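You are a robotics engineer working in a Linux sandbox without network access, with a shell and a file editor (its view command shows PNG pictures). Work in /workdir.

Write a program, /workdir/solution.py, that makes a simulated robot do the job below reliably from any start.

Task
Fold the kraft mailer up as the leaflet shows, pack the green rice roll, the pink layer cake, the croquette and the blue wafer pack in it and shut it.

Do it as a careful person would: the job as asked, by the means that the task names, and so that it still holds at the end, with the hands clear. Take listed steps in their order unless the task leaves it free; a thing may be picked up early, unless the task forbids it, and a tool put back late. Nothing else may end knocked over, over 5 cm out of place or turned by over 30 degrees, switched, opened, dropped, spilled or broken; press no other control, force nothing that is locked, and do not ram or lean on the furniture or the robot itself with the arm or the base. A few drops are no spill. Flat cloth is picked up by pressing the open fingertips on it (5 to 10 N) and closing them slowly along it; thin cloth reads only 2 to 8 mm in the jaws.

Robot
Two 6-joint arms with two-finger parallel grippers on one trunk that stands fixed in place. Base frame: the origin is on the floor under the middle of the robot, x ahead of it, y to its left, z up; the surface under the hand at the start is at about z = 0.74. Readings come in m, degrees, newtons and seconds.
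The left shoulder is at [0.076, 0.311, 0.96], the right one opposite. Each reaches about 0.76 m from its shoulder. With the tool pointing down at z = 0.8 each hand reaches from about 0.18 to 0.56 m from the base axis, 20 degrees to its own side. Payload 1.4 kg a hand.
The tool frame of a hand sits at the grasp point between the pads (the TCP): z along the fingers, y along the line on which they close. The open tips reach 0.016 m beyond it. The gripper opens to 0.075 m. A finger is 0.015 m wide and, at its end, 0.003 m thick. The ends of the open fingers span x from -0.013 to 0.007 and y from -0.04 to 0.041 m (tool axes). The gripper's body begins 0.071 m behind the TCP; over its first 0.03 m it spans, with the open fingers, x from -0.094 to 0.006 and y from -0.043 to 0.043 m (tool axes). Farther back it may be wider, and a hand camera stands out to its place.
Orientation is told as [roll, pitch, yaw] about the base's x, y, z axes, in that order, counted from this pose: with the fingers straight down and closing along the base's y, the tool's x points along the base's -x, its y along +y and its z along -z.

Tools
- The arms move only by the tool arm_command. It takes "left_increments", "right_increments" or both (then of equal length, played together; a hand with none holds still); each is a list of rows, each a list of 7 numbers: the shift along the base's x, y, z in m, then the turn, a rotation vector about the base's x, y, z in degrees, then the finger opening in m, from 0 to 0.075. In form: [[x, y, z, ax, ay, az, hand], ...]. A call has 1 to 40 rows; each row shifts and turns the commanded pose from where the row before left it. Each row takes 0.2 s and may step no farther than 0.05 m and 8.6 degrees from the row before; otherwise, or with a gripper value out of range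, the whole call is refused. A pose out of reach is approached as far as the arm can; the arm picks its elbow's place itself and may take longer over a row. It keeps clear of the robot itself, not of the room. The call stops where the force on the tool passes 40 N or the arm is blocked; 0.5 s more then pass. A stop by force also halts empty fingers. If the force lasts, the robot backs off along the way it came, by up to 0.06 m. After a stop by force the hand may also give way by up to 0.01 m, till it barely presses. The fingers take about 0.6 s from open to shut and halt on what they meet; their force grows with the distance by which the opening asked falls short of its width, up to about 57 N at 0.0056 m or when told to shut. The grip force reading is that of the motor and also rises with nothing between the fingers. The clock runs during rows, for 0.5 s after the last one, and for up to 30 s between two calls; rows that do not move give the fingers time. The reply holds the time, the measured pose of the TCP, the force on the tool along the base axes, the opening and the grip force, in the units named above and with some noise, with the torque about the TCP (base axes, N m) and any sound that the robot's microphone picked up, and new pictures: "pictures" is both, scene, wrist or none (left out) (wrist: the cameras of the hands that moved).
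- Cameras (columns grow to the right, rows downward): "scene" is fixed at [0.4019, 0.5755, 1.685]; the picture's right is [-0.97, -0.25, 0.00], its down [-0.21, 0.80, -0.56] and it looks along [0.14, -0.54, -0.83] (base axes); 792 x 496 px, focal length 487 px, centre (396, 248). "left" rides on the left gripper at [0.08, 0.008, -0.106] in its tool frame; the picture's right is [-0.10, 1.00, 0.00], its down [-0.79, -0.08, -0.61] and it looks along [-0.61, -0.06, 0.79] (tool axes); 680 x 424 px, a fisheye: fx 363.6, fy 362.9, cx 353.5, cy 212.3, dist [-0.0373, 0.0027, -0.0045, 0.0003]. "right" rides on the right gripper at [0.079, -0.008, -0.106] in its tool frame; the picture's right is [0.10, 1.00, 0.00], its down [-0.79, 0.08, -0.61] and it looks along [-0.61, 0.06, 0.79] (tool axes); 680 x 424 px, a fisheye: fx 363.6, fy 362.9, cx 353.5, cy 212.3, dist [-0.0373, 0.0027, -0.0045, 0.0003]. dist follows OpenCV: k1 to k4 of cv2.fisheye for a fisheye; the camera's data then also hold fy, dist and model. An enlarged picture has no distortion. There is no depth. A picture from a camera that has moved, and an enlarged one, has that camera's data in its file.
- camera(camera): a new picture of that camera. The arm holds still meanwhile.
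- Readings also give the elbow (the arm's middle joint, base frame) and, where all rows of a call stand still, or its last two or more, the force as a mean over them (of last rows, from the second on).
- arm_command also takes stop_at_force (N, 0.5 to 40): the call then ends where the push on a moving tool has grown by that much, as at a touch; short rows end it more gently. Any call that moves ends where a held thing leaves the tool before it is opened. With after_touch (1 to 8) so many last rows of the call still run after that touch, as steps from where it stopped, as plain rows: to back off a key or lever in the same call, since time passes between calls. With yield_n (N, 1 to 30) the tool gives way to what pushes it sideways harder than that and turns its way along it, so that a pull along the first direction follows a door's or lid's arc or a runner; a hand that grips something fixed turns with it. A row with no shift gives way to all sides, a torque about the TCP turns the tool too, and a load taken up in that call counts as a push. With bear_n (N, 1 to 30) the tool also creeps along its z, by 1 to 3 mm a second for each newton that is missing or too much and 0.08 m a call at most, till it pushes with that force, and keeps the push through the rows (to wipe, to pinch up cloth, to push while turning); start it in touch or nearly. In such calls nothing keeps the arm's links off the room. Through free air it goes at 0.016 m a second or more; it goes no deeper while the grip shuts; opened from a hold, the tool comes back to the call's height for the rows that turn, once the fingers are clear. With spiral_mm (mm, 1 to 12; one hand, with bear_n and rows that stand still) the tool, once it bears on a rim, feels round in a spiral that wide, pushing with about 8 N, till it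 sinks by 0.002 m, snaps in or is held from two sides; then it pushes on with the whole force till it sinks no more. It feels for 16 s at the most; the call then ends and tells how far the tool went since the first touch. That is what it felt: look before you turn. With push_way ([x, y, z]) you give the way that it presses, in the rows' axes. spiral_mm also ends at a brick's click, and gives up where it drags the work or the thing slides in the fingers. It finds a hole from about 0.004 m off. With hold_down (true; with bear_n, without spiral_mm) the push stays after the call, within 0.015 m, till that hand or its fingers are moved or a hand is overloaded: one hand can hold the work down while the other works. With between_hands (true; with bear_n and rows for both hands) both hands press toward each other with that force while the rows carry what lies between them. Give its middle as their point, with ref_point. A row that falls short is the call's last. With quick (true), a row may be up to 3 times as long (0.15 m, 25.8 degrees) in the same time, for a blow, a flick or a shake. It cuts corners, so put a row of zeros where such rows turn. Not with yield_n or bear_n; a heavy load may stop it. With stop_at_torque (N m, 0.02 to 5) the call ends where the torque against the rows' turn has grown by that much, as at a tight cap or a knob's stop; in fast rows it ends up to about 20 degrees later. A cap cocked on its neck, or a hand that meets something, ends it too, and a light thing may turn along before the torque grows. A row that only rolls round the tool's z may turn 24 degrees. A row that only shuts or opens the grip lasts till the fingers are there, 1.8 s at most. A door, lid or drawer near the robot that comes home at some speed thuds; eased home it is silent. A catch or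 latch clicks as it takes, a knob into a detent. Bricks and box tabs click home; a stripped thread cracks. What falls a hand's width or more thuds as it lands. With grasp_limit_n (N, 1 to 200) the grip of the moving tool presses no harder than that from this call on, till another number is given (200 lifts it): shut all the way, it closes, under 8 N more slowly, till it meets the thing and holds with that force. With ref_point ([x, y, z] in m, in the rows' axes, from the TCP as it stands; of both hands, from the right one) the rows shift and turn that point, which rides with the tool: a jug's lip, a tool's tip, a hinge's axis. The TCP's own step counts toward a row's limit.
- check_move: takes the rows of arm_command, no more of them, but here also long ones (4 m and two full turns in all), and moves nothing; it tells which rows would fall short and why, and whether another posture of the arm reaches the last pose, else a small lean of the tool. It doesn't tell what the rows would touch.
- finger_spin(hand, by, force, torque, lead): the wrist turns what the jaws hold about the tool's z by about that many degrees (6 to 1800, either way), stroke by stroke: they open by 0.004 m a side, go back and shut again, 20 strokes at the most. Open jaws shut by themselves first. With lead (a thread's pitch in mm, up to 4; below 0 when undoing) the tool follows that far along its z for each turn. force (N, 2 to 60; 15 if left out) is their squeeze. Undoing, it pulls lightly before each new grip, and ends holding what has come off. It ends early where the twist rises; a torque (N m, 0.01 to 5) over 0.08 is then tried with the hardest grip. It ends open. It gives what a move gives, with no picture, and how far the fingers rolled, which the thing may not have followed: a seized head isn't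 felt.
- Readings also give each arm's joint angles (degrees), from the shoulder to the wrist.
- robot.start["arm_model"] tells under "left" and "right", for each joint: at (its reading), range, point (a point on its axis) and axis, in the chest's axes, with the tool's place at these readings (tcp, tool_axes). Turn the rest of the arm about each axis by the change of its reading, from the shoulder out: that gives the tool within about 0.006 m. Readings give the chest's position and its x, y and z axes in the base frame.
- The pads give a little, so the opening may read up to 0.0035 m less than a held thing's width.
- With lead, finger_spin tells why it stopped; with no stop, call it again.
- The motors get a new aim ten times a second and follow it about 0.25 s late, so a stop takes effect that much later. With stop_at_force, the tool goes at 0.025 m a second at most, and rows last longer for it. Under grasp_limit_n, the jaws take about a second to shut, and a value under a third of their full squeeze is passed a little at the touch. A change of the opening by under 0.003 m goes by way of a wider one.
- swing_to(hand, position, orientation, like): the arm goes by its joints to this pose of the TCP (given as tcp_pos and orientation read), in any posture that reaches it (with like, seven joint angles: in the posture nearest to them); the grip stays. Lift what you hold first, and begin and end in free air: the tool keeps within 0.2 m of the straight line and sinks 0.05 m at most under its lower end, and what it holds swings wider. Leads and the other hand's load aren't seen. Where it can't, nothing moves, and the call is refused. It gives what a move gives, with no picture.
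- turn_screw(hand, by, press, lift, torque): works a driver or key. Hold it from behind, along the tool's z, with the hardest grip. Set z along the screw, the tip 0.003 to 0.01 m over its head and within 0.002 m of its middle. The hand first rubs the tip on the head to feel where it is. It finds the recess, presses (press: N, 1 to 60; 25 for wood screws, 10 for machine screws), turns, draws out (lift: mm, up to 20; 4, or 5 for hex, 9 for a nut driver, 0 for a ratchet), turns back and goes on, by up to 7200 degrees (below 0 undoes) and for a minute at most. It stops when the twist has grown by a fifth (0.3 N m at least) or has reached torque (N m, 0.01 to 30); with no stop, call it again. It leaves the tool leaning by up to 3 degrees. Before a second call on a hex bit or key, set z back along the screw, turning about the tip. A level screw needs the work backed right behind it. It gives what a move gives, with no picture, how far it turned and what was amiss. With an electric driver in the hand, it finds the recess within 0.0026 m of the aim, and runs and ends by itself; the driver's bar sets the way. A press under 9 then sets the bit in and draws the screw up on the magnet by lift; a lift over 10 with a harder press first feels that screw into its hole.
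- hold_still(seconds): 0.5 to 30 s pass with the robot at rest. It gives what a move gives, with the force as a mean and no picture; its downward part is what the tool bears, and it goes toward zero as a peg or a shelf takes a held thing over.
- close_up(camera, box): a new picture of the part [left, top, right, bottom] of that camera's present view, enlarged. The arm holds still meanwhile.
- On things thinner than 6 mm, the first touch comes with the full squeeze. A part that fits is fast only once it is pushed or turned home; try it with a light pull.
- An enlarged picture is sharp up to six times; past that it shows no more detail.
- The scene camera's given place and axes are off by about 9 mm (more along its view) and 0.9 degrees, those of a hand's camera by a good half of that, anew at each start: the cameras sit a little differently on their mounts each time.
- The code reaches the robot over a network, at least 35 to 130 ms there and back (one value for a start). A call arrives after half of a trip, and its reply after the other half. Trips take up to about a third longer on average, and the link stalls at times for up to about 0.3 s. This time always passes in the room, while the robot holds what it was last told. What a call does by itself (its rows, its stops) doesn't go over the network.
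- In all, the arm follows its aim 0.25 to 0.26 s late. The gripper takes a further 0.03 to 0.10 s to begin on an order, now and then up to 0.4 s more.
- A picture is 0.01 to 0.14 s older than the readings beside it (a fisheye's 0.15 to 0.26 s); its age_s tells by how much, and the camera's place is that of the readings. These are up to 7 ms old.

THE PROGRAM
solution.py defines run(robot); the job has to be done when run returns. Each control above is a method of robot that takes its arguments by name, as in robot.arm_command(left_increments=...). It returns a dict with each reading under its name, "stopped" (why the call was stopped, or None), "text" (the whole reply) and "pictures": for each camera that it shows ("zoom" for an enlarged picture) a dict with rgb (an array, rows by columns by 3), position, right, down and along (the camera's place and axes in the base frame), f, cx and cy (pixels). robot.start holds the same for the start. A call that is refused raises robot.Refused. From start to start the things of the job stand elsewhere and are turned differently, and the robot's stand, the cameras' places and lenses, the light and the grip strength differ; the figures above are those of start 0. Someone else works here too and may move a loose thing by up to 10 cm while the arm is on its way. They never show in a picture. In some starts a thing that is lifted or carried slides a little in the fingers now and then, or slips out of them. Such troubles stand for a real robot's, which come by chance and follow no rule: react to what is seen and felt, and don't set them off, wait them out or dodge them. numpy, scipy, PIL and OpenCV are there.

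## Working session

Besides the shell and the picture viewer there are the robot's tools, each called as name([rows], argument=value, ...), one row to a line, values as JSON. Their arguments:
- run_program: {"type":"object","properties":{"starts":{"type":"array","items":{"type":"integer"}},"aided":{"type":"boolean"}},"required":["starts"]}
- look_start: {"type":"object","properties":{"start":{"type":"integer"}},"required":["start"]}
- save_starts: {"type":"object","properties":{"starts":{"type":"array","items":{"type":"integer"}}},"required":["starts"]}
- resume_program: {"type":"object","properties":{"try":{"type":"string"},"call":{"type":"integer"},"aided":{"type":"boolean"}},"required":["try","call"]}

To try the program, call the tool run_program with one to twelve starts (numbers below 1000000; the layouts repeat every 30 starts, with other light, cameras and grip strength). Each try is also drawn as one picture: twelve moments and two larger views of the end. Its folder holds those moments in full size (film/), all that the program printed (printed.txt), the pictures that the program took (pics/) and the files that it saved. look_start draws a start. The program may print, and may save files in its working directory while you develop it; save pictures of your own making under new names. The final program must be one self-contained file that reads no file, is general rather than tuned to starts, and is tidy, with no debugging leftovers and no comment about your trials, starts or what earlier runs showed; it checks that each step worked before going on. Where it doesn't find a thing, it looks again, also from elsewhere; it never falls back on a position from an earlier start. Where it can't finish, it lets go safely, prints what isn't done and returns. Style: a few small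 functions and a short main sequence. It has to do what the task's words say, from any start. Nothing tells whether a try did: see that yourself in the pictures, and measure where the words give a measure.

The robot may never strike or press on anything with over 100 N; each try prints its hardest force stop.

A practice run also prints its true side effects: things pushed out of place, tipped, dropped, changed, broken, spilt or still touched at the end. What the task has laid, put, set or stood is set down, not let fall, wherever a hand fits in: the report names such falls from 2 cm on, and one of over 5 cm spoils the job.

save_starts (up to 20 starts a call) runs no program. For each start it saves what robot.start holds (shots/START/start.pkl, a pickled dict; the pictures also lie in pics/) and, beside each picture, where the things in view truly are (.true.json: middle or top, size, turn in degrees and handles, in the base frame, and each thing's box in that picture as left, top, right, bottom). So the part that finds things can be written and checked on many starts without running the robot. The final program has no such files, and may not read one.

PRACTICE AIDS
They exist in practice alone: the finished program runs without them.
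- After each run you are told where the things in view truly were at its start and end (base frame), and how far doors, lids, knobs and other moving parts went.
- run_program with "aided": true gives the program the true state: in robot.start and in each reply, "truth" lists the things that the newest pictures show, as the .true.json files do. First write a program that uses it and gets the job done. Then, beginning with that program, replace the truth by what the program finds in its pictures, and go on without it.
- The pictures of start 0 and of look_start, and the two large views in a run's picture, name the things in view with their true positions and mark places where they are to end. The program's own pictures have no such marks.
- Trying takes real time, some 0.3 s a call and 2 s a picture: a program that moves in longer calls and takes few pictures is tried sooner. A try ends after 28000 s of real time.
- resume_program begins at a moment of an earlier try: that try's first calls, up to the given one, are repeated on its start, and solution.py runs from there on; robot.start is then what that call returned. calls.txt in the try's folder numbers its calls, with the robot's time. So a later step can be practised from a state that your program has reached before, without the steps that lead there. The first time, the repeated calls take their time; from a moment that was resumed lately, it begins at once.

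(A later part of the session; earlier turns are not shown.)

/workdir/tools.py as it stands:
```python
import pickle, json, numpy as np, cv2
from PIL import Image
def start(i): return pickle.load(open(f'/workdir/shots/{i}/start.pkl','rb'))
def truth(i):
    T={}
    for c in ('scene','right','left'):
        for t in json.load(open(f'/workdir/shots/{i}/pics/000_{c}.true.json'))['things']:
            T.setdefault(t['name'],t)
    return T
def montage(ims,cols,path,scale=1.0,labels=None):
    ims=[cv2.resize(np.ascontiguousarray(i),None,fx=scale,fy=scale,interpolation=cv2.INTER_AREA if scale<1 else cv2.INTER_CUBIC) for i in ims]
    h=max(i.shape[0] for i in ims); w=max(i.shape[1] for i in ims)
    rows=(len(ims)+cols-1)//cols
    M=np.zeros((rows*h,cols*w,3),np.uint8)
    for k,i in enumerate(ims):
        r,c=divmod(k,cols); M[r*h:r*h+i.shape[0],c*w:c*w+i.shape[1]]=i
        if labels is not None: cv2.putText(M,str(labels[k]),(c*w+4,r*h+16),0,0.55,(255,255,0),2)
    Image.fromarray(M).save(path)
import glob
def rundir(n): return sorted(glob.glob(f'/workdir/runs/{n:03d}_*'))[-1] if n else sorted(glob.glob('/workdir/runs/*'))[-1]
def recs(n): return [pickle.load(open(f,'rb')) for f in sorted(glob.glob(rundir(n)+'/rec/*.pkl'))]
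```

```bash
cd /workdir; ls; ls src; wc -l src/*.py dev.py chk.py; ls runs | tail -20
```

```text
__pycache__
chk.py
dev.py
hist.py
kin.py
lib.py
mont.py
pics
runs
shots
solution.py
src
start0
t1.py
t2.py
t3.py
t4.py
t5.py
t6.py
t7.py
t8.py
tmp
tools.py
vis0.py
a_geom.py
b_card.py
c_belief.py
d_rig.py
e_find.py
f_flat.py
g_walls.py
h_sides.py
  134 src/a_geom.py
  135 src/b_card.py
  200 src/c_belief.py
  120 src/d_rig.py
   66 src/e_find.py
   58 src/f_flat.py
  161 src/g_walls.py
   75 src/h_sides.py
  104 dev.py
   55 chk.py
 1108 total
037_start15
038_start15
039_start15
040_start15
041_start15
042_start15
043_start15
044_start15
045_start15
046_start15
047_start15
048_start15
049_start15
050_start15
051_start15
052_start15
053_start15
054_start15
055_start15
056_start15
```

```bash
cd /workdir; cat src/a_geom.py src/b_card.py
```

```text
"""Fold the kraft mailer, pack the four snacks in it and shut it.

Lengths on the mailer are in millimetres in its own frame: u along the front wall, v from the
front wall towards the lid, z up from the table. All else is in metres in the robot's base frame.
"""
import cv2
import numpy as np
from scipy.spatial.transform import Rotation

TABLE = 0.74
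HANDS = ('left', 'right')
SIDE = {'left': 1, 'right': -1}
AHEAD, LEFT, UP = np.eye(3)
DOWN = np.diag([-1.0, 1.0, -1.0])
TIP = 0.016


class Failed(Exception):
    """A step could not be brought off."""


# ---------------------------------------------------------------- geometry

def turn(vector):
    return Rotation.from_rotvec(np.asarray(vector, float)).as_matrix()


def spin(axis, degrees):
    axis = np.asarray(axis, float)
    return turn(axis / np.linalg.norm(axis) * np.radians(degrees))


def rotvec(matrix):
    return Rotation.from_matrix(matrix).as_rotvec()


def unit(v):
    v = np.asarray(v, float)
    return v / (np.linalg.norm(v, axis=-1, keepdims=True) + 1e-12)


def wrap(degrees):
    return (degrees + 180.0) % 360.0 - 180.0


def leaning(way, degrees):
    """The direction that leans from the vertical towards a level way by so much."""
    return UP * np.cos(np.radians(degrees)) + unit(way) * np.sin(np.radians(degrees))


def tool_axes(wrist, camera):
    """The tool's axes when, seen from the fingertips, the wrist and the hand camera lie in these directions."""
    z = -unit(wrist)
    x = unit(camera - (camera @ z) * z)
    return np.array([x, np.cross(z, x), z]).T


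def project(cam, points):
    d = np.asarray(points) - cam['position']
    x, y, z = d @ cam['right'], d @ cam['down'], d @ cam['along']
    if cam.get('model') == 'fisheye':
        r = np.hypot(x, y) + 1e-12
        t = np.arctan2(r, z)
        scale = t * np.polyval([*cam['dist'][::-1], 1.0], np.minimum(t * t, 2.0)) / r
    else:
        scale = 1.0 / np.maximum(z, 1e-3)
    return np.stack([cam['cx'] + cam['f'] * x * scale, cam['cy'] + cam.get('fy', cam['f']) * y * scale], -1)


def rays(cam, pixels):
    pixels = np.asarray(pixels, float)
    x = (pixels[..., 0] - cam['cx']) / cam['f']
    y = (pixels[..., 1] - cam['cy']) / cam.get('fy', cam['f'])
    z = np.ones_like(x)
    if cam.get('model') == 'fisheye':
        t = d = np.hypot(x, y) + 1e-12
        for _ in range(8):
            t = d / np.polyval([*cam['dist'][::-1], 1.0], t * t)
        x, y, z = x / d * np.sin(t), y / d * np.sin(t), np.cos(t)
    return unit(np.stack([x, y, z], -1) @ np.array([cam['right'], cam['down'], cam['along']]))


def on_plane(cam, pixels, z):
    d = rays(cam, pixels)
    return cam['position'] + d * ((z - cam['position'][2]) / np.minimum(d[..., 2:], -1e-3))


def sample(image, pixels):
    """Bilinear values of a picture at pixel places of any shape; zero outside it."""
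    xy = np.asarray(pixels, np.float32)
    flat = xy.reshape(-1, 2) - 0.5
    flat = np.concatenate([flat, np.zeros((-len(flat) % 512 or 512, 2), np.float32)]).reshape(-1, 512, 2)
    values = cv2.remap(image, flat, None, cv2.INTER_LINEAR, borderMode=cv2.BORDER_CONSTANT)
    return values.reshape((-1,) + image.shape[2:])[:xy.size // 2].reshape(xy.shape[:-1] + image.shape[2:])


class Chain:
    """The kinematics of one arm."""
    JOINTS = [0, 1, 3, 4, 5, 6]

    def __init__(self, model, chest):
        self.zero = np.radians(model['at'])[self.JOINTS]
        self.limits = np.radians(model['range'])[self.JOINTS]
        self.points = np.array(model['point'])[self.JOINTS] + chest
        self.axes = unit(np.array(model['axis'])[self.JOINTS])
        self.tcp = np.array(model['tcp']) + chest
        self.tool = Rotation.from_matrix(np.array(model['tool_axes']).T).as_matrix()

    def forward(self, q):
        """TCP, tool axes, and a point on and the direction of each joint's axis."""
        R, t, points, axes = np.eye(3), np.zeros(3), [], []
        for point, axis, r in zip(self.points, self.axes, turn(self.axes * (q - self.zero)[:, None])):
            points.append(R @ point + t)
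            axes.append(R @ axis)
            t, R = R @ (point - r @ point) + t, R @ r
        return R @ self.tcp + t, R @ self.tool, np.array(points), np.array(axes)

    def jacobian(self, q, point):
        _, _, points, axes = self.forward(q)
        return np.vstack([np.cross(axes, point - points).T, axes.T])

    def inverse(self, p, R, q):
        """Joint angles for a pose, searched from q, and by how far they miss it."""
        for _ in range(50):
            p0, R0, points, axes = self.forward(q)
            error = np.r_[p - p0, 0.2 * rotvec(R @ R0.T)]
            if np.linalg.norm(error) < 2e-5:
                break
            J = np.vstack([np.cross(axes, p0 - points).T, 0.2 * axes.T])
            step = np.linalg.solve(J.T @ J + 1e-4 * np.eye(6), J.T @ error)
            q = np.clip(q + step * min(1.0, 0.4 / (np.abs(step).max() + 1e-12)), *self.limits.T)
        return q, np.linalg.norm(error)


# ---------------------------------------------------------------- the mailer

def mirrored(half):
    return half + [(-u, v) for u, v in half[::-1] if u]


def die_cut():
    """Each panel's parent, a point on its crease, the way it points from there, and its outline."""
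    panels = {
        'base': (None, (0, 0), (0, 1), mirrored([(91.7, -58), (91.7, 58)])),
        'front': ('base', (0, -58), (0, -1),
                  mirrored([(0, -108.5), (5, -109.5), (9.2, -113.6), (11, -118.9), (89.4, -118.9), (89.4, -58)])),
        'back': ('base', (0, 58), (0, 1), mirrored([(89.4, 58), (89.4, 120)])),
        'lid': ('back', (0, 120), (0, 1), mirrored([(83.3, 120), (83.3, 233.8)])),
        'tuck': ('lid', (0, 233.8), (0, 1),
                 mirrored([(79.5, 233.8), (79.5, 267), (78, 276.5), (72.6, 284.6), (65.9, 289.1), (58.2, 290.7)])),
    }
    ear = [(89.4, 59.7), (139, 59.7), (142.8, 64), (142.8, 101.7), (118, 115.8), (89.4, 117.8)]
    for s, side in ((-1, 'L'), (1, 'R')):
        for name, parent, outline in (
                ('front ear', 'front', [(u, -v) for u, v in ear]),
                ('back ear', 'back', ear),
                ('outer', 'base', [(91.7, -58), (153.7, -58), (153.7, 58), (91.7, 58)]),
                ('top', 'outer ' + side, [(153.7, -55.5), (158.6, -55.3), (158.6, 55.3), (153.7, 55.5)]),
                ('inner', 'top ' + side, [(158.6, -55.3), (218.2, -52.3), (218.2, -41), (220.2, -40), (220.2, -21),
                                          (218.2, -20), (218.2, 20), (220.2, 21), (220.2, 40), (218.2, 41),
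                                          (218.2, 52.3), (158.6, 55.3)]),
                ('wing', 'lid', [(83.3, 122.2), (92, 123.3), (100.4, 127), (110.2, 134), (121, 145.4),
                                 (129.2, 156.4), (137.3, 169.5), (137.3, 209.5), (83.3, 229.5)])):
            panels[f'{name} {side}'] = (parent, (s * outline[0][0], 0), (s, 0), [(s * u, v) for u, v in outline])
    return panels


PANELS = die_cut()
NAMES = list(PANELS)
CREASES = NAMES[1:]
HALF_CARD = 0.0008
HUB = (0, 56)


def rim_samples(step=6.0):
    """Points along every panel's rim in the flat blank, their outward directions, and their panels."""
    points, normals, owners = [], [], []
    for k, (_, _, _, outline) in enumerate(PANELS.values()):
        corners = np.array(outline, float)
        sense = np.sign(cv2.contourArea(corners.astype(np.float32), True))
        for a, b in zip(corners, np.roll(corners, -1, 0)):
            n = int(np.linalg.norm(b - a) / step + 0.4)
            for i in range(n):
                points.append([*(a + (b - a) * (i + 0.5) / n), 0.0])
                normals.append(sense * unit([b[1] - a[1], a[0] - b[0], 0.0]))
                owners.append(k)
    return np.array(points) / 1000, np.array(normals), np.array(owners)


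def panel_map():
    """The number of the panel at each half millimetre of the flat blank, or -1."""
    image = np.full((1200, 1200), -1, np.int16)
    for k, (_, _, _, outline) in enumerate(PANELS.values()):
        cv2.fillPoly(image, [np.round((np.array(outline) + 300) * 2).astype(np.int32)], k)
    return image


def lineage():
    """Which creases carry which panels."""
    table = np.zeros((len(NAMES), len(CREASES)), bool)
    for k, name in enumerate(NAMES):
        while name != 'base':
            table[k, CREASES.index(name)] = True
            name = PANELS[name][0]
    return table


RIM, RIM_OUT, RIM_PANEL = rim_samples()
PANEL_MAP = panel_map()
CARRIES = lineage()


class Card:
    """The mailer at a given place (x, y, yaw) with given crease angles, in radians."""

    def __init__(self, state):
        self.origin = np.array([state[0], state[1], TABLE])
        self.yaw = np.degrees(state[2])
        self.axes = turn(UP * state[2])
        self.angle = dict(zip(CREASES, np.degrees(state[3:])))
        R, t, self.pivots, self.hinges = [self.axes], [self.origin + UP * HALF_CARD], [], []
        for name, angle in zip(CREASES, state[3:]):
            parent, point, way, _ = PANELS[name]
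            k = NAMES.index(parent)
            point, axis = np.array([*point, 0.0]) / 1000, np.array([way[1], -way[0], 0.0])
            r = turn(axis * angle)
            self.pivots.append(R[k] @ point + t[k])
            self.hinges.append(R[k] @ axis)
            R.append(R[k] @ r)
            t.append(self.pivots[-1] - R[-1] @ point)
        self.R, self.t = np.array(R), np.array(t)

    def at(self, u, v, z):
        return self.origin + self.axes @ np.array([u, v, z]) / 1000

    def way(self, u, v):
        return self.axes @ unit([u, v, 0])

    def local(self, point):
        return 1000 * (point - self.origin) @ self.axes

    def on(self, panel, u, v, lift=0.0):
        """Where a point of the flat blank now is; lift is towards the panel's inner face."""
        k = NAMES.index(panel)
        return self.R[k] @ np.array([u, v, lift]) / 1000 + self.t[k]

    def rim(self):
        R = self.R[RIM_PANEL]
        return (np.einsum('nij,nj->ni', R, RIM) + self.t[RIM_PANEL], np.einsum('nij,nj->ni', R, RIM_OUT), R[:, :, 2])

    def hit(self, eye, directions):
        """The first panel that each ray meets (-1 for none), and how far off."""
        eyes = np.einsum('kji,kj->ki', self.R, eye - self.t)
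        d = np.einsum('kji,nj->kni', self.R, directions)
        reach = -eyes[:, None, 2] / np.where(np.abs(d[..., 2]) < 1e-9, 1e-9, d[..., 2])
        cell = np.clip((eyes[:, None, :2] + reach[..., None] * d[..., :2]) * 2000 + 600.5, 0, 1199).astype(int)
        inside = (PANEL_MAP[cell[..., 1], cell[..., 0]] == np.arange(len(NAMES))[:, None]) & (reach > 0)
        reach = np.where(inside, reach, np.inf)
        return np.where(inside.any(0), reach.argmin(0), -1), reach.min(0)

    def motion(self, points, panels):
        """How points of the given panels move with the place and with each crease."""
        J = np.zeros((len(points), 3 + len(CREASES), 3))
        J[:, 0, 0] = J[:, 1, 1] = 1.0
        J[:, 2] = np.cross(UP, points - self.origin)
        J[:, 3:] = np.cross(self.hinges, points[:, None] - np.array(self.pivots)) * CARRIES[panels][..., None]
        return J
```

```bash
cd /workdir; cat src/c_belief.py src/d_rig.py
```

```text
# ---------------------------------------------------------------- seeing

def warmth(rgb):
    """How much redder than blue each pixel is, and how bright."""
    image = cv2.GaussianBlur(rgb.astype(np.float32), (0, 0), 0.8)
    return (image[..., 0] - image[..., 2]) / (image[..., 0] + image[..., 2] + 40), image.mean(2)


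def finger_apex(picture, guess, zoom=4, half=48):
    """The pixel at the very end of the dark finger near the guessed pixel, or None."""
    x0, y0 = int(guess[0] - half), int(guess[1] - half)
    grey = picture['rgb'][y0:y0 + 2 * half + 20, x0:x0 + 2 * half].astype(np.float32).max(2)
    grey = cv2.resize(cv2.GaussianBlur(grey, (0, 0), 0.6), None, fx=zoom, fy=zoom, interpolation=cv2.INTER_CUBIC)
    level = 0.6 * np.percentile(grey, 3) + 0.4 * np.percentile(grey, 70)
    for _ in range(2):
        dark = cv2.morphologyEx((grey < level).astype(np.uint8), cv2.MORPH_OPEN, np.ones((2 * zoom, 2 * zoom)))
        n, labels, stats, _ = cv2.connectedComponentsWithStats(dark)
        blobs = [k for k in range(1, n) if 6 * zoom < stats[k, 1] < len(grey) - 12 * zoom
                 and stats[k, 1] + stats[k, 3] == len(grey)]
        if not blobs:
            return None
        ys, xs = np.nonzero(labels == max(blobs, key=lambda k: stats[k, 4]))
        top = ys.min()
        x = xs[ys < top + 3 * zoom].mean()
        beyond = grey[top - 6 * zoom:top - 3 * zoom, max(0, int(x) - 4 * zoom):int(x) + 4 * zoom]
        level = 0.5 * (grey[top + 6 * zoom, int(x)] + np.median(beyond))
    return np.array([x0 + (x + 0.5) / zoom, y0 + top / zoom])


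class Belief:
    """One Kalman filter for the errors of both arms and all cameras, and for the mailer's place and creases.

    Each joint has a fixed error, one that drifts as it turns, and play that trails its last motion.
    A posture is an array of two rows: the joints' readings, and the side (-1 to 1) their play is on.
    """
    FIXED = {'left': slice(0, 6), 'right': slice(24, 30)}
    DRIFT = {'left': slice(6, 12), 'right': slice(30, 36)}
    PLAY = {'left': slice(12, 18), 'right': slice(36, 42)}
    MOUNT = {'left': slice(18, 24), 'right': slice(42, 48), 'scene': slice(48, 54)}
    CARD = slice(54, 57 + len(CREASES))
    DRIFT_SD = np.radians([0.5, 0.4, 0.4, 0.5, 0.5, 0.5])

    def __init__(self, chains):
        self.chains = chains
        self.x = np.zeros(self.CARD.stop)
        sd = np.full(len(self.x), 1e-3)
        for hand in HANDS:
            sd[self.FIXED[hand]] = np.radians([1.0, 1.5, 1.5, 2.0, 2.0, 2.0])
            sd[self.DRIFT[hand]] = self.DRIFT_SD
            self.x[self.PLAY[hand]], sd[self.PLAY[hand]] = np.radians(0.2), np.radians(0.15)
            sd[self.MOUNT[hand]] = [0.005] * 3 + [0.009] * 3
        sd[self.MOUNT['scene']] = [0.01] * 3 + [0.014] * 3
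        self.P = np.diag(sd ** 2)
        self.seen_from = {}

    def card(self, x=None):
        return Card((self.x if x is None else x)[self.CARD])

    def index(self, crease):
        return self.CARD.start + 3 + CREASES.index(crease)

    def loosen(self, mm, degrees):
        """The mailer may have been shifted and turned by about so much."""
        k = np.arange(3) + self.CARD.start
        self.P[k, k] += np.array([mm / 1000, mm / 1000, np.radians(degrees)]) ** 2

    def expect(self, crease, degrees, give):
        k = self.index(crease)
        self.x[k], self.P[k], self.P[:, k] = np.radians(degrees), 0.0, 0.0
        self.P[k, k] = np.radians(give) ** 2

    def doubt(self, crease):
        return np.degrees(np.sqrt(self.P[self.index(crease), self.index(crease)]))

    def kept(self, hand, q):
        """How much of each joint's changing error still holds at q."""
        moved = np.abs(q - self.seen_from.get(hand, q))
        return np.exp(-0.5 * (moved / 0.9) ** 2 - moved / 6.0)

    def advance(self, hand, q):
        keep, k = 0.995 * self.kept(hand, q), self.DRIFT[hand]
        self.x[k] *= keep
        self.P[k] *= keep[:, None]
        self.P[:, k] *= keep
        self.P[k, k] += np.diag(self.DRIFT_SD ** 2 * (1 - keep ** 2))
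        self.seen_from[hand] = q

    def joint_error(self, hand, posture, x=None):
        x = self.x if x is None else x
        return x[self.FIXED[hand]] + self.kept(hand, posture[0]) * x[self.DRIFT[hand]] - posture[1] * x[self.PLAY[hand]]

    def correction(self, hand, posture, x=None):
        """The rigid motion that takes the hand from where it is read to where it truly is."""
        p0, R0, _, _ = self.chains[hand].forward(posture[0])
        p1, R1, _, _ = self.chains[hand].forward(posture[0] + self.joint_error(hand, posture, x))
        R = R1 @ R0.T
        return R, p1 - R @ p0

    def camera(self, picture, x=None):
        """The picture with its camera's true pose, and how that pose changes with the state."""
        x = self.x if x is None else x
        name, posture = picture['camera'], picture.get('posture')
        axes = np.array([picture['right'], picture['down'], picture['along']]).T
        mount = x[self.MOUNT[name]]
        position, axes = picture['position'] + axes @ mount[:3], axes @ turn(mount[3:])
        J = np.zeros((6, len(x)))
        if name in HANDS:
            R, t = self.correction(name, posture, x)
            position, axes = R @ position + t, R @ axes
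            J[:, self.FIXED[name]] = J[:, self.DRIFT[name]] = self.chains[name].jacobian(posture[0], position)
            J[:, self.PLAY[name]] = -J[:, self.FIXED[name]] * posture[1]
        J[:, self.MOUNT[name]] = np.kron(np.eye(2), axes)
        return dict(picture, position=position, right=axes[:, 0], down=axes[:, 1], along=axes[:, 2]), J

    def calibrate_mount(self, picture, tcp, tool, opening):
        """Find the hand camera's place on the gripper from both fingertips in its picture."""
        k = self.MOUNT[picture['camera']]
        tips = tcp + np.array([[0.0055, s * (opening / 2 + 0.0016), 0.0155] for s in (-1, 1)]) @ tool.T
        axes = np.array([picture['right'], picture['down'], picture['along']]).T

        def pixels(mount):
            right, down, along = (axes @ turn(mount[3:])).T
            return project(dict(picture, position=picture['position'] + axes @ mount[:3],
                                right=right, down=down, along=along), tips).ravel()

        found = [finger_apex(picture, guess) for guess in pixels(self.x[k]).reshape(2, 2)]
        if found[0] is None or found[1] is None:
            return False
        x, J = self.x, np.zeros((4, len(self.x)))
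        for _ in range(3):
            J[:, k] = np.array([pixels(x[k] + d) - pixels(x[k]) for d in 1e-5 * np.eye(6)]).T / 1e-5
            surprise = np.ravel(found) - pixels(x[k]) + J @ (x - self.x)
            S = J @ self.P @ J.T + 0.4 ** 2 * np.eye(4)
            gain = self.P @ J.T @ np.linalg.inv(S)
            x = self.x + gain @ surprise
        if surprise @ np.linalg.solve(S, surprise) > 25:
            return False
        self.x, self.P = x, self.P - gain @ J @ self.P
        return True

    def outline(self, picture, x):
        """The mailer's outline in a picture: pixels, outward normals, and their rates of change with the state."""
        cam, Jcam = self.camera(picture, x)
        card = self.card(x)
        points, out, faces = card.rim()
        sight = unit(points - cam['position'])
        away = unit(np.cross(sight, np.cross(out, faces)))
        away *= np.sign(np.sum(away * out, 1))[:, None]
        points = points + HALF_CARD * faces * np.sign(np.sum(away * faces, 1))[:, None]
        pixels = project(cam, points)
        height, width = picture['rgb'].shape[:2]
        keep = (np.abs(pixels - [width / 2, height / 2]) < [width / 2 - 3, height / 2 - 3]).all(1)
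        keep &= sight @ cam['along'] > 0.3
        for gap in (0.001, 0.003):
            keep &= card.hit(cam['position'], unit(points + gap * away - cam['position']))[0] < 0
        points, pixels, away, panels = points[keep], pixels[keep], away[keep], RIM_PANEL[keep]
        rate = np.stack([project(cam, points + d) - pixels for d in 1e-5 * np.eye(3)], -1) / 1e-5
        along = unit(np.einsum('nij,nj->ni', rate, np.cross(out, faces)[keep]))
        normal = along[:, ::-1] * [1, -1]
        normal *= np.sign(np.einsum('ni,nij,nj->n', normal, rate, away))[:, None]
        G = np.einsum('ni,nij->nj', normal, rate)
        J = -np.hstack([G, np.cross(points - cam['position'], G)]) @ Jcam
        J[:, self.CARD] = np.einsum('nkj,nj->nk', card.motion(points, panels), G)
        return pixels, normal, J, panels

    def update(self, picture):
        """Fit the state to the card's edges in a picture. Returns how many edge points agreed."""
        if picture['camera'] in HANDS:
            self.advance(picture['camera'], picture['posture'][0])
        warm, light = warmth(picture['rgb'])
        x, spread = self.x, self.P
        information = np.linalg.inv(self.P)
        for tolerance in (6.0, 4.0, 2.5, 1.5, 1.0, 0.8):
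            pixels, normal, J, panels = self.outline(picture, x)
            if len(pixels) < 10:
                return 0
            reach = np.minimum(2.5 * np.sqrt(np.einsum('ni,ij,nj->n', J, spread, J)) + 2 * tolerance, 70)
            steps = np.arange(-int(reach.max()) - 5, int(reach.max()) + 5.5, 0.5)
            line = pixels[:, None] + steps[None, :, None] * normal[:, None]
            w, lit = sample(warm, line), sample(light, line) > 45
            edge = (w[:, 6:-10] - w[:, 10:-6]) * (lit[:, :-16] & lit[:, 16:] & (w[:, :-16] > 0.09) & (w[:, 16:] < 0.02))
            steps = steps[8:-8]
            edge *= np.abs(steps) <= reach[:, None]
            peak = (edge[:, 1:-1] >= edge[:, :-2]) & (edge[:, 1:-1] > edge[:, 2:]) & (edge[:, 1:-1] > 0.04)
            nearest = np.where(peak, np.abs(steps[1:-1]), np.inf).argmin(1) + 1
            ok = peak.any(1)
            if ok.sum() < 10:
                return 0
            offset, Jk = steps[nearest][ok], J[ok]
            step = np.zeros_like(x)
            for scale in np.geomspace(max(np.median(np.abs(offset)), tolerance), tolerance, 6):
                weight = 1 / (1 + ((offset - Jk @ step) / scale) ** 2) ** 2 / (1.5 * scale) ** 2
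                spread = np.linalg.inv(information + (Jk.T * weight) @ Jk)
                step = spread @ (Jk.T @ (weight * offset) - information @ (x - self.x))
            x = x + step
        self.x, self.P = x, (spread + spread.T) / 2
        self.trace = (pixels, pixels[ok] + offset[:, None] * normal[ok], np.abs(offset - Jk @ step) < 2)
        return int(np.sum(np.abs(offset - Jk @ step) < 2))


# ---------------------------------------------------------------- moving

class Hand:
    """One arm's readings and the pose that it was last told."""
    LAG = np.radians([0.18, 0.45, 0.42, 0.35, 0.22, 0.22])
    STIFFNESS = np.array([80.0, 80.0, 80.0, 40.0, 12.0, 15.0])
    push = np.zeros(3)

    def __init__(self, name, belief, reply):
        self.name, self.belief, self.chain = name, belief, belief.chains[name]
        self.sense = np.zeros(6)
        self.read(reply)
        self.told_opening = float(np.clip(self.opening, 0, 0.075))
        self.settle()

    def read(self, reply):
        self.q = np.radians(reply[self.name + '_joint angles'])[Chain.JOINTS]
        self.tcp = np.array(reply[self.name + '_tcp_pos'])
        self.tool = Rotation.from_euler('xyz', reply[self.name + '_orientation'], degrees=True).as_matrix() @ DOWN
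        self.force = np.array(reply[self.name + '_wrist_force'])
        self.opening = reply[self.name + '_gripper_width']

    def settle(self):
        """Take it that the arm has been told to stay where it is."""
        self.told, self.push = (self.tcp, self.tool), np.zeros(3)
        self.aim = self.pose()
        self.aim_q = self.q + self.belief.joint_error(self.name, self.posture())

    def posture(self):
        return np.array([self.q, self.sense])

    def pose(self):
        """Where the point between the fingertips truly is, and the tool's axes."""
        R, t = self.belief.correction(self.name, self.posture())
        return R @ (self.tcp + TIP * self.tool[:, 2]) + t, R @ self.tool

    def within_reach(self, tip, R):
        """These axes, leaned towards the shoulder as far as the arm needs to reach tip with a bent elbow."""
        q = self.aim_q
        across = np.cross(UP, self.chain.points[1] - tip)
        for lean in range(0, 60, 3):
            q, miss = self.chain.inverse(tip - TIP * (spin(across, lean) @ R)[:, 2], spin(across, lean) @ R, q)
            points = self.chain.forward(q)[2]
            if miss < 1e-3 and np.linalg.norm(points[3] - points[1]) < 0.475:
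                return spin(across, lean) @ R
        return R

    def steer(self, tip, R, push):
        """The TCP pose to ask for so that the fingertips truly come to tip and push there with a force."""
        q, miss = self.chain.inverse(tip - TIP * R[:, 2], R, self.aim_q)
        self.sense = np.clip(self.sense + (q - self.aim_q) / np.radians(0.25), -1, 1)
        self.aim, self.aim_q, self.miss, self.push = (tip, R), q, miss, push
        lean = push @ self.chain.jacobian(q, tip)[:3] / self.STIFFNESS
        q = q - self.belief.joint_error(self.name, np.array([q, self.sense])) + self.sense * self.LAG + lean
        return self.chain.forward(np.clip(q, *self.chain.limits.T))[:2]


class Rig:
    """The robot, moved by where its fingertips are truly to go."""
    clicks = 0

    def __init__(self, robot):
        self.robot = robot
        start = robot.start
        self.belief = Belief({h: Chain(start['arm_model'][h], np.array(start['chest position'])) for h in HANDS})
        self.hands = {h: Hand(h, self.belief, start) for h in HANDS}

    def take(self, reply):
        for hand in self.hands.values():
            hand.read(reply)
        self.reply = reply
        self.clicks += sum(line.count('click') for line in reply['text'].split('\n') if line.startswith('heard'))
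        return reply

    def picture(self, camera):
        picture = dict(self.robot.camera(camera=camera)['pictures'][camera], camera=camera)
        if camera in HANDS:
            picture['posture'] = self.hands[camera].posture()
        return picture

    def move(self, paths, speed=0.03, turning=7.5, rest=0, **options):
        """Lead each named hand through its list of (tip, axes, opening); None keeps what it had.

        The lists are played together. speed and turning are the most for one row.
        """
        rows = {name: [] for name in paths}
        for k in range(max(len(path) for path in paths.values())):
            legs, count = {}, 1
            for name, path in paths.items():
                hand = self.hands[name]
                tip, R, opening, push = (*path[min(k, len(path) - 1)], np.zeros(3))[:4]
                tip, R = hand.aim[0] if tip is None else tip, hand.aim[1] if R is None else R
                opening = hand.told_opening if opening is None else opening
                swing = rotvec(R @ hand.aim[1].T)
                shift = tip - TIP * R[:, 2] - hand.aim[0] + TIP * hand.aim[1][:, 2]
                count = max(count, np.linalg.norm(shift) / speed, np.degrees(np.linalg.norm(swing)) / turning,
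                            np.linalg.norm(push - hand.push) / 5.0)
                legs[name] = (*hand.aim, hand.told_opening, hand.push, tip, swing, opening, push)
            count = int(np.ceil(count - 1e-6))
            for name, (tip0, R0, opening0, push0, tip, swing, opening, push) in legs.items():
                hand = self.hands[name]
                for s in np.arange(1, count + 1) / count:
                    p, R = hand.steer(tip0 + s * (tip - tip0), turn(s * swing) @ R0, push0 + s * (push - push0))
                    shift, angle = p - hand.told[0], np.degrees(rotvec(R @ hand.told[1].T))
                    cut = min(1.0, 0.049 / (np.linalg.norm(shift) + 1e-9), 8.5 / (np.linalg.norm(angle) + 1e-9))
                    hand.told = (hand.told[0] + cut * shift, turn(np.radians(cut * angle)) @ hand.told[1])
                    hand.told_opening = float(np.clip(opening0 + s * (opening - opening0), 0, 0.075))
                    rows[name].append([*map(float, cut * shift), *map(float, cut * angle), hand.told_opening])
        for name in paths:
            rows[name] += [[0.0] * 6 + [self.hands[name].told_opening]] * rest
        for first in range(0, len(next(iter(rows.values()))), 40):
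            chunk = {name + '_increments': rows[name][first:first + 40] for name in paths}
            reply = self.take(self.robot.arm_command(**chunk, pictures='none', **options))
            if reply['stopped'] or 'out of reach' in reply['text']:
                for name in HANDS if reply['stopped'] else paths:
                    self.hands[name].settle()
                return False
        return True
```

```bash
cd /workdir; cat src/e_find.py src/f_flat.py
```

```text
# ---------------------------------------------------------------- finding things

CELL = 0.004
GRID = np.stack(np.meshgrid(np.arange(0.1, 0.85, CELL), np.arange(-0.72, 0.66, CELL), TABLE, indexing='ij'), -1)[:, :, 0]


def from_above(cam, image, z=TABLE):
    """A picture laid out on the grid of the table, zero where it does not reach."""
    points = GRID + UP * (z - TABLE)
    return sample(image, project(cam, points)) * (unit(points - cam['position']) @ cam['along'] > 0.4)


def blank_rings():
    """A band just inside and one just outside the flat blank's outline, centred on the base panel."""
    size = int(0.32 / CELL)
    mask = np.zeros((2 * size + 1, 2 * size + 1), np.uint8)
    for _, _, _, outline in PANELS.values():
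        cv2.fillPoly(mask, [np.round(np.array(outline)[:, ::-1] / 1000 / CELL + size).astype(np.int32)], 1)
    disc = cv2.getStructuringElement(cv2.MORPH_ELLIPSE, (11, 11))
    return (mask - cv2.erode(mask, disc)).astype(np.float32), (cv2.dilate(mask, disc) - mask).astype(np.float32)


def find_blank(belief, pictures):
    """The place at which the flat blank best fits all pictures, and how well (0 to 1 for each picture)."""
    maps = []
    for picture in pictures:
        cam, (warm, light) = belief.camera(picture)[0], warmth(picture['rgb'])
        maps.append([from_above(cam, (test & (light > 50)).astype(np.float32)) for test in (warm > 0.09, warm < -0.01)])
    rings, best = blank_rings(), (0.0, None)
    size = len(rings[0])
    for yaw in range(-180, 180, 4):
        warp = cv2.getRotationMatrix2D((size // 2, size // 2), yaw, 1.0)
        inner, outer = (cv2.warpAffine(ring, warp, (size, size)) / ring.sum() for ring in rings)
        total = 0.0
        for kraft, blue in maps:
            fit = (cv2.filter2D(kraft, -1, inner - 0.5 * outer, borderType=cv2.BORDER_CONSTANT)
                   + cv2.filter2D(blue, -1, outer - inner, borderType=cv2.BORDER_CONSTANT)) / 2
            total = total + cv2.dilate(fit, np.ones((7, 7))) + 0.2 * fit
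        if total.max() > best[0]:
            best = (total.max(), [*GRID[np.unravel_index(total.argmax(), total.shape)][:2], np.radians(yaw)])
    return best[1], best[0] / 1.2 / len(pictures)


def free_table(belief, pictures):
    """The x of the table's near edge, and the y at which the room round the blank ends to the right and left."""
    card = belief.card()
    flat = np.clip(((GRID - card.origin) @ card.axes)[..., :2] * 2000 + 600, 0, 1199).astype(int)
    blank = (PANEL_MAP[flat[..., 1], flat[..., 0]] >= 0).astype(np.uint8)
    near, around = (cv2.dilate(blank, np.ones((n, n))) > 0 for n in (7, 21))
    table, taken = np.zeros(blank.shape, bool), np.zeros(blank.shape, np.uint8)
    for picture in pictures:
        cam = belief.camera(picture)[0]
        warm, light = (from_above(cam, image) for image in warmth(picture['rgb']))
        bare = around & ~near & (warm < -0.01) & (light > 70)
        if bare.sum() > 50:
            lit = light > 0.65 * np.median(light[bare])
            table |= lit & (warm < 0.6 * np.median(warm[bare]))
            taken |= lit & (warm > 0.4 * np.median(warm[bare])) & ~near
    x, y = GRID[..., 0], GRID[..., 1]
    rows = cv2.erode((table & (np.abs(y) < 0.45)).astype(np.uint8), np.ones((7, 7))).sum(1) > 10
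    edge = x[rows.argmax(), 0] - 3 * CELL
    taken = (cv2.morphologyEx(taken, cv2.MORPH_OPEN, np.ones((4, 4))) > 0) & (x > edge + 0.03) & (x < 0.62)
    middle = card.at(*HUB, 0)[1]
    return edge, y[taken & (y < middle)].max(initial=-0.4), y[taken & (y > middle)].min(initial=0.4)


# ---------------------------------------------------------------- the flat blank

def survey(rig, middle, calibrate=False):
    """Look at the flat blank from above with both hands and the scene camera."""
    rig.move({name: [(np.array([0.38, 0.5 * middle + side * 0.27, 0.97]), tool_axes(UP, side * LEFT), 0.075)]
              for name, side in SIDE.items()}, speed=0.045, rest=1)
    pictures = [rig.picture(camera) for camera in (*HANDS, 'scene')]
    belief = rig.belief
    for picture, hand in zip(pictures, rig.hands.values()):
        if calibrate:
            belief.calibrate_mount(picture, hand.tcp, hand.tool, hand.opening)
    place, fit = find_blank(belief, pictures)
    belief.x[belief.CARD][:3] = place
    belief.loosen(12, 3)
    agreed = [belief.update(picture) for picture in pictures]
    print('   survey', fit, agreed)
    return pictures


def drag(rig, shift, angle, force=10.0):
    """Press on the blank with both hands, and slide and turn it under them."""
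    hub = rig.belief.card().at(*HUB, 1.6)
    shift, angle = shift / 0.72, angle / 0.66
    above, landing, slide = {}, {}, {}
    for name, side in SIDE.items():
        way = np.array([hub + s * shift + spin(UP, (s - 0.5) * angle) @ LEFT * side * 0.085
                        for s in np.linspace(0, 1, 5)])
        way = np.vstack([way, way[-1] + 0.016 * unit(way[-1] - way[-2])])
        axes = [rig.hands[name].within_reach(p, tool_axes(leaning(side * LEFT, 10), -AHEAD)) for p in way]
        above[name] = [(way[0] + UP * z, axes[0], 0.0) for z in (0.05, 0.012)]
        landing[name] = [(way[0] - UP * 0.006, None, None)]
        slide[name] = [(way[0], None, None, -force * UP)] + [
            (p, R, None, force * (0.42 * ahead - UP)) for p, R, ahead in zip(way, axes, unit(np.gradient(way, axis=0)))]
    rig.move(above, speed=0.045)
    rig.move(landing, speed=0.004)
    rig.move(slide, speed=0.015)
    rig.move({name: [(hand.pose()[0], None, None), (hand.pose()[0] + UP * 0.05, None, None)]
              for name, hand in rig.hands.items()})


def lay_out(rig):
    """Bring the blank between the trays, with its front wall to the right and its lid to the left."""
    edge, right, left = free_table(rig.belief, survey(rig, 0.0, calibrate=True))
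    middle = (max(right, min(left - 0.6, -0.3)) + min(left, max(right + 0.6, 0.3))) / 2
    print('   table', round(edge, 3), round(right, 3), round(left, 3), round(middle, 3))
    for _ in range(12):
        card = rig.belief.card()
        angle = wrap(-card.yaw)
        shift = np.array([max(0.38, edge + 0.1), middle - 0.03 * (abs(angle) < 50), TABLE]) - card.at(*HUB, 0)
        print('   off', 1000 * shift, round(angle, 1), rig.robot.seen.get('kraft mailer', {}).get('centre'), card.origin * 1000)
        if abs(angle) < 7 and np.linalg.norm(shift) < 0.02:
            return
        most = 50 if np.linalg.norm(shift) < 0.06 else 15
        drag(rig, shift * min(1.0, 0.09 / np.linalg.norm(shift)), np.clip(angle, -most, most))
        survey(rig, middle)
    raise Failed('the blank could not be slid into place')
```

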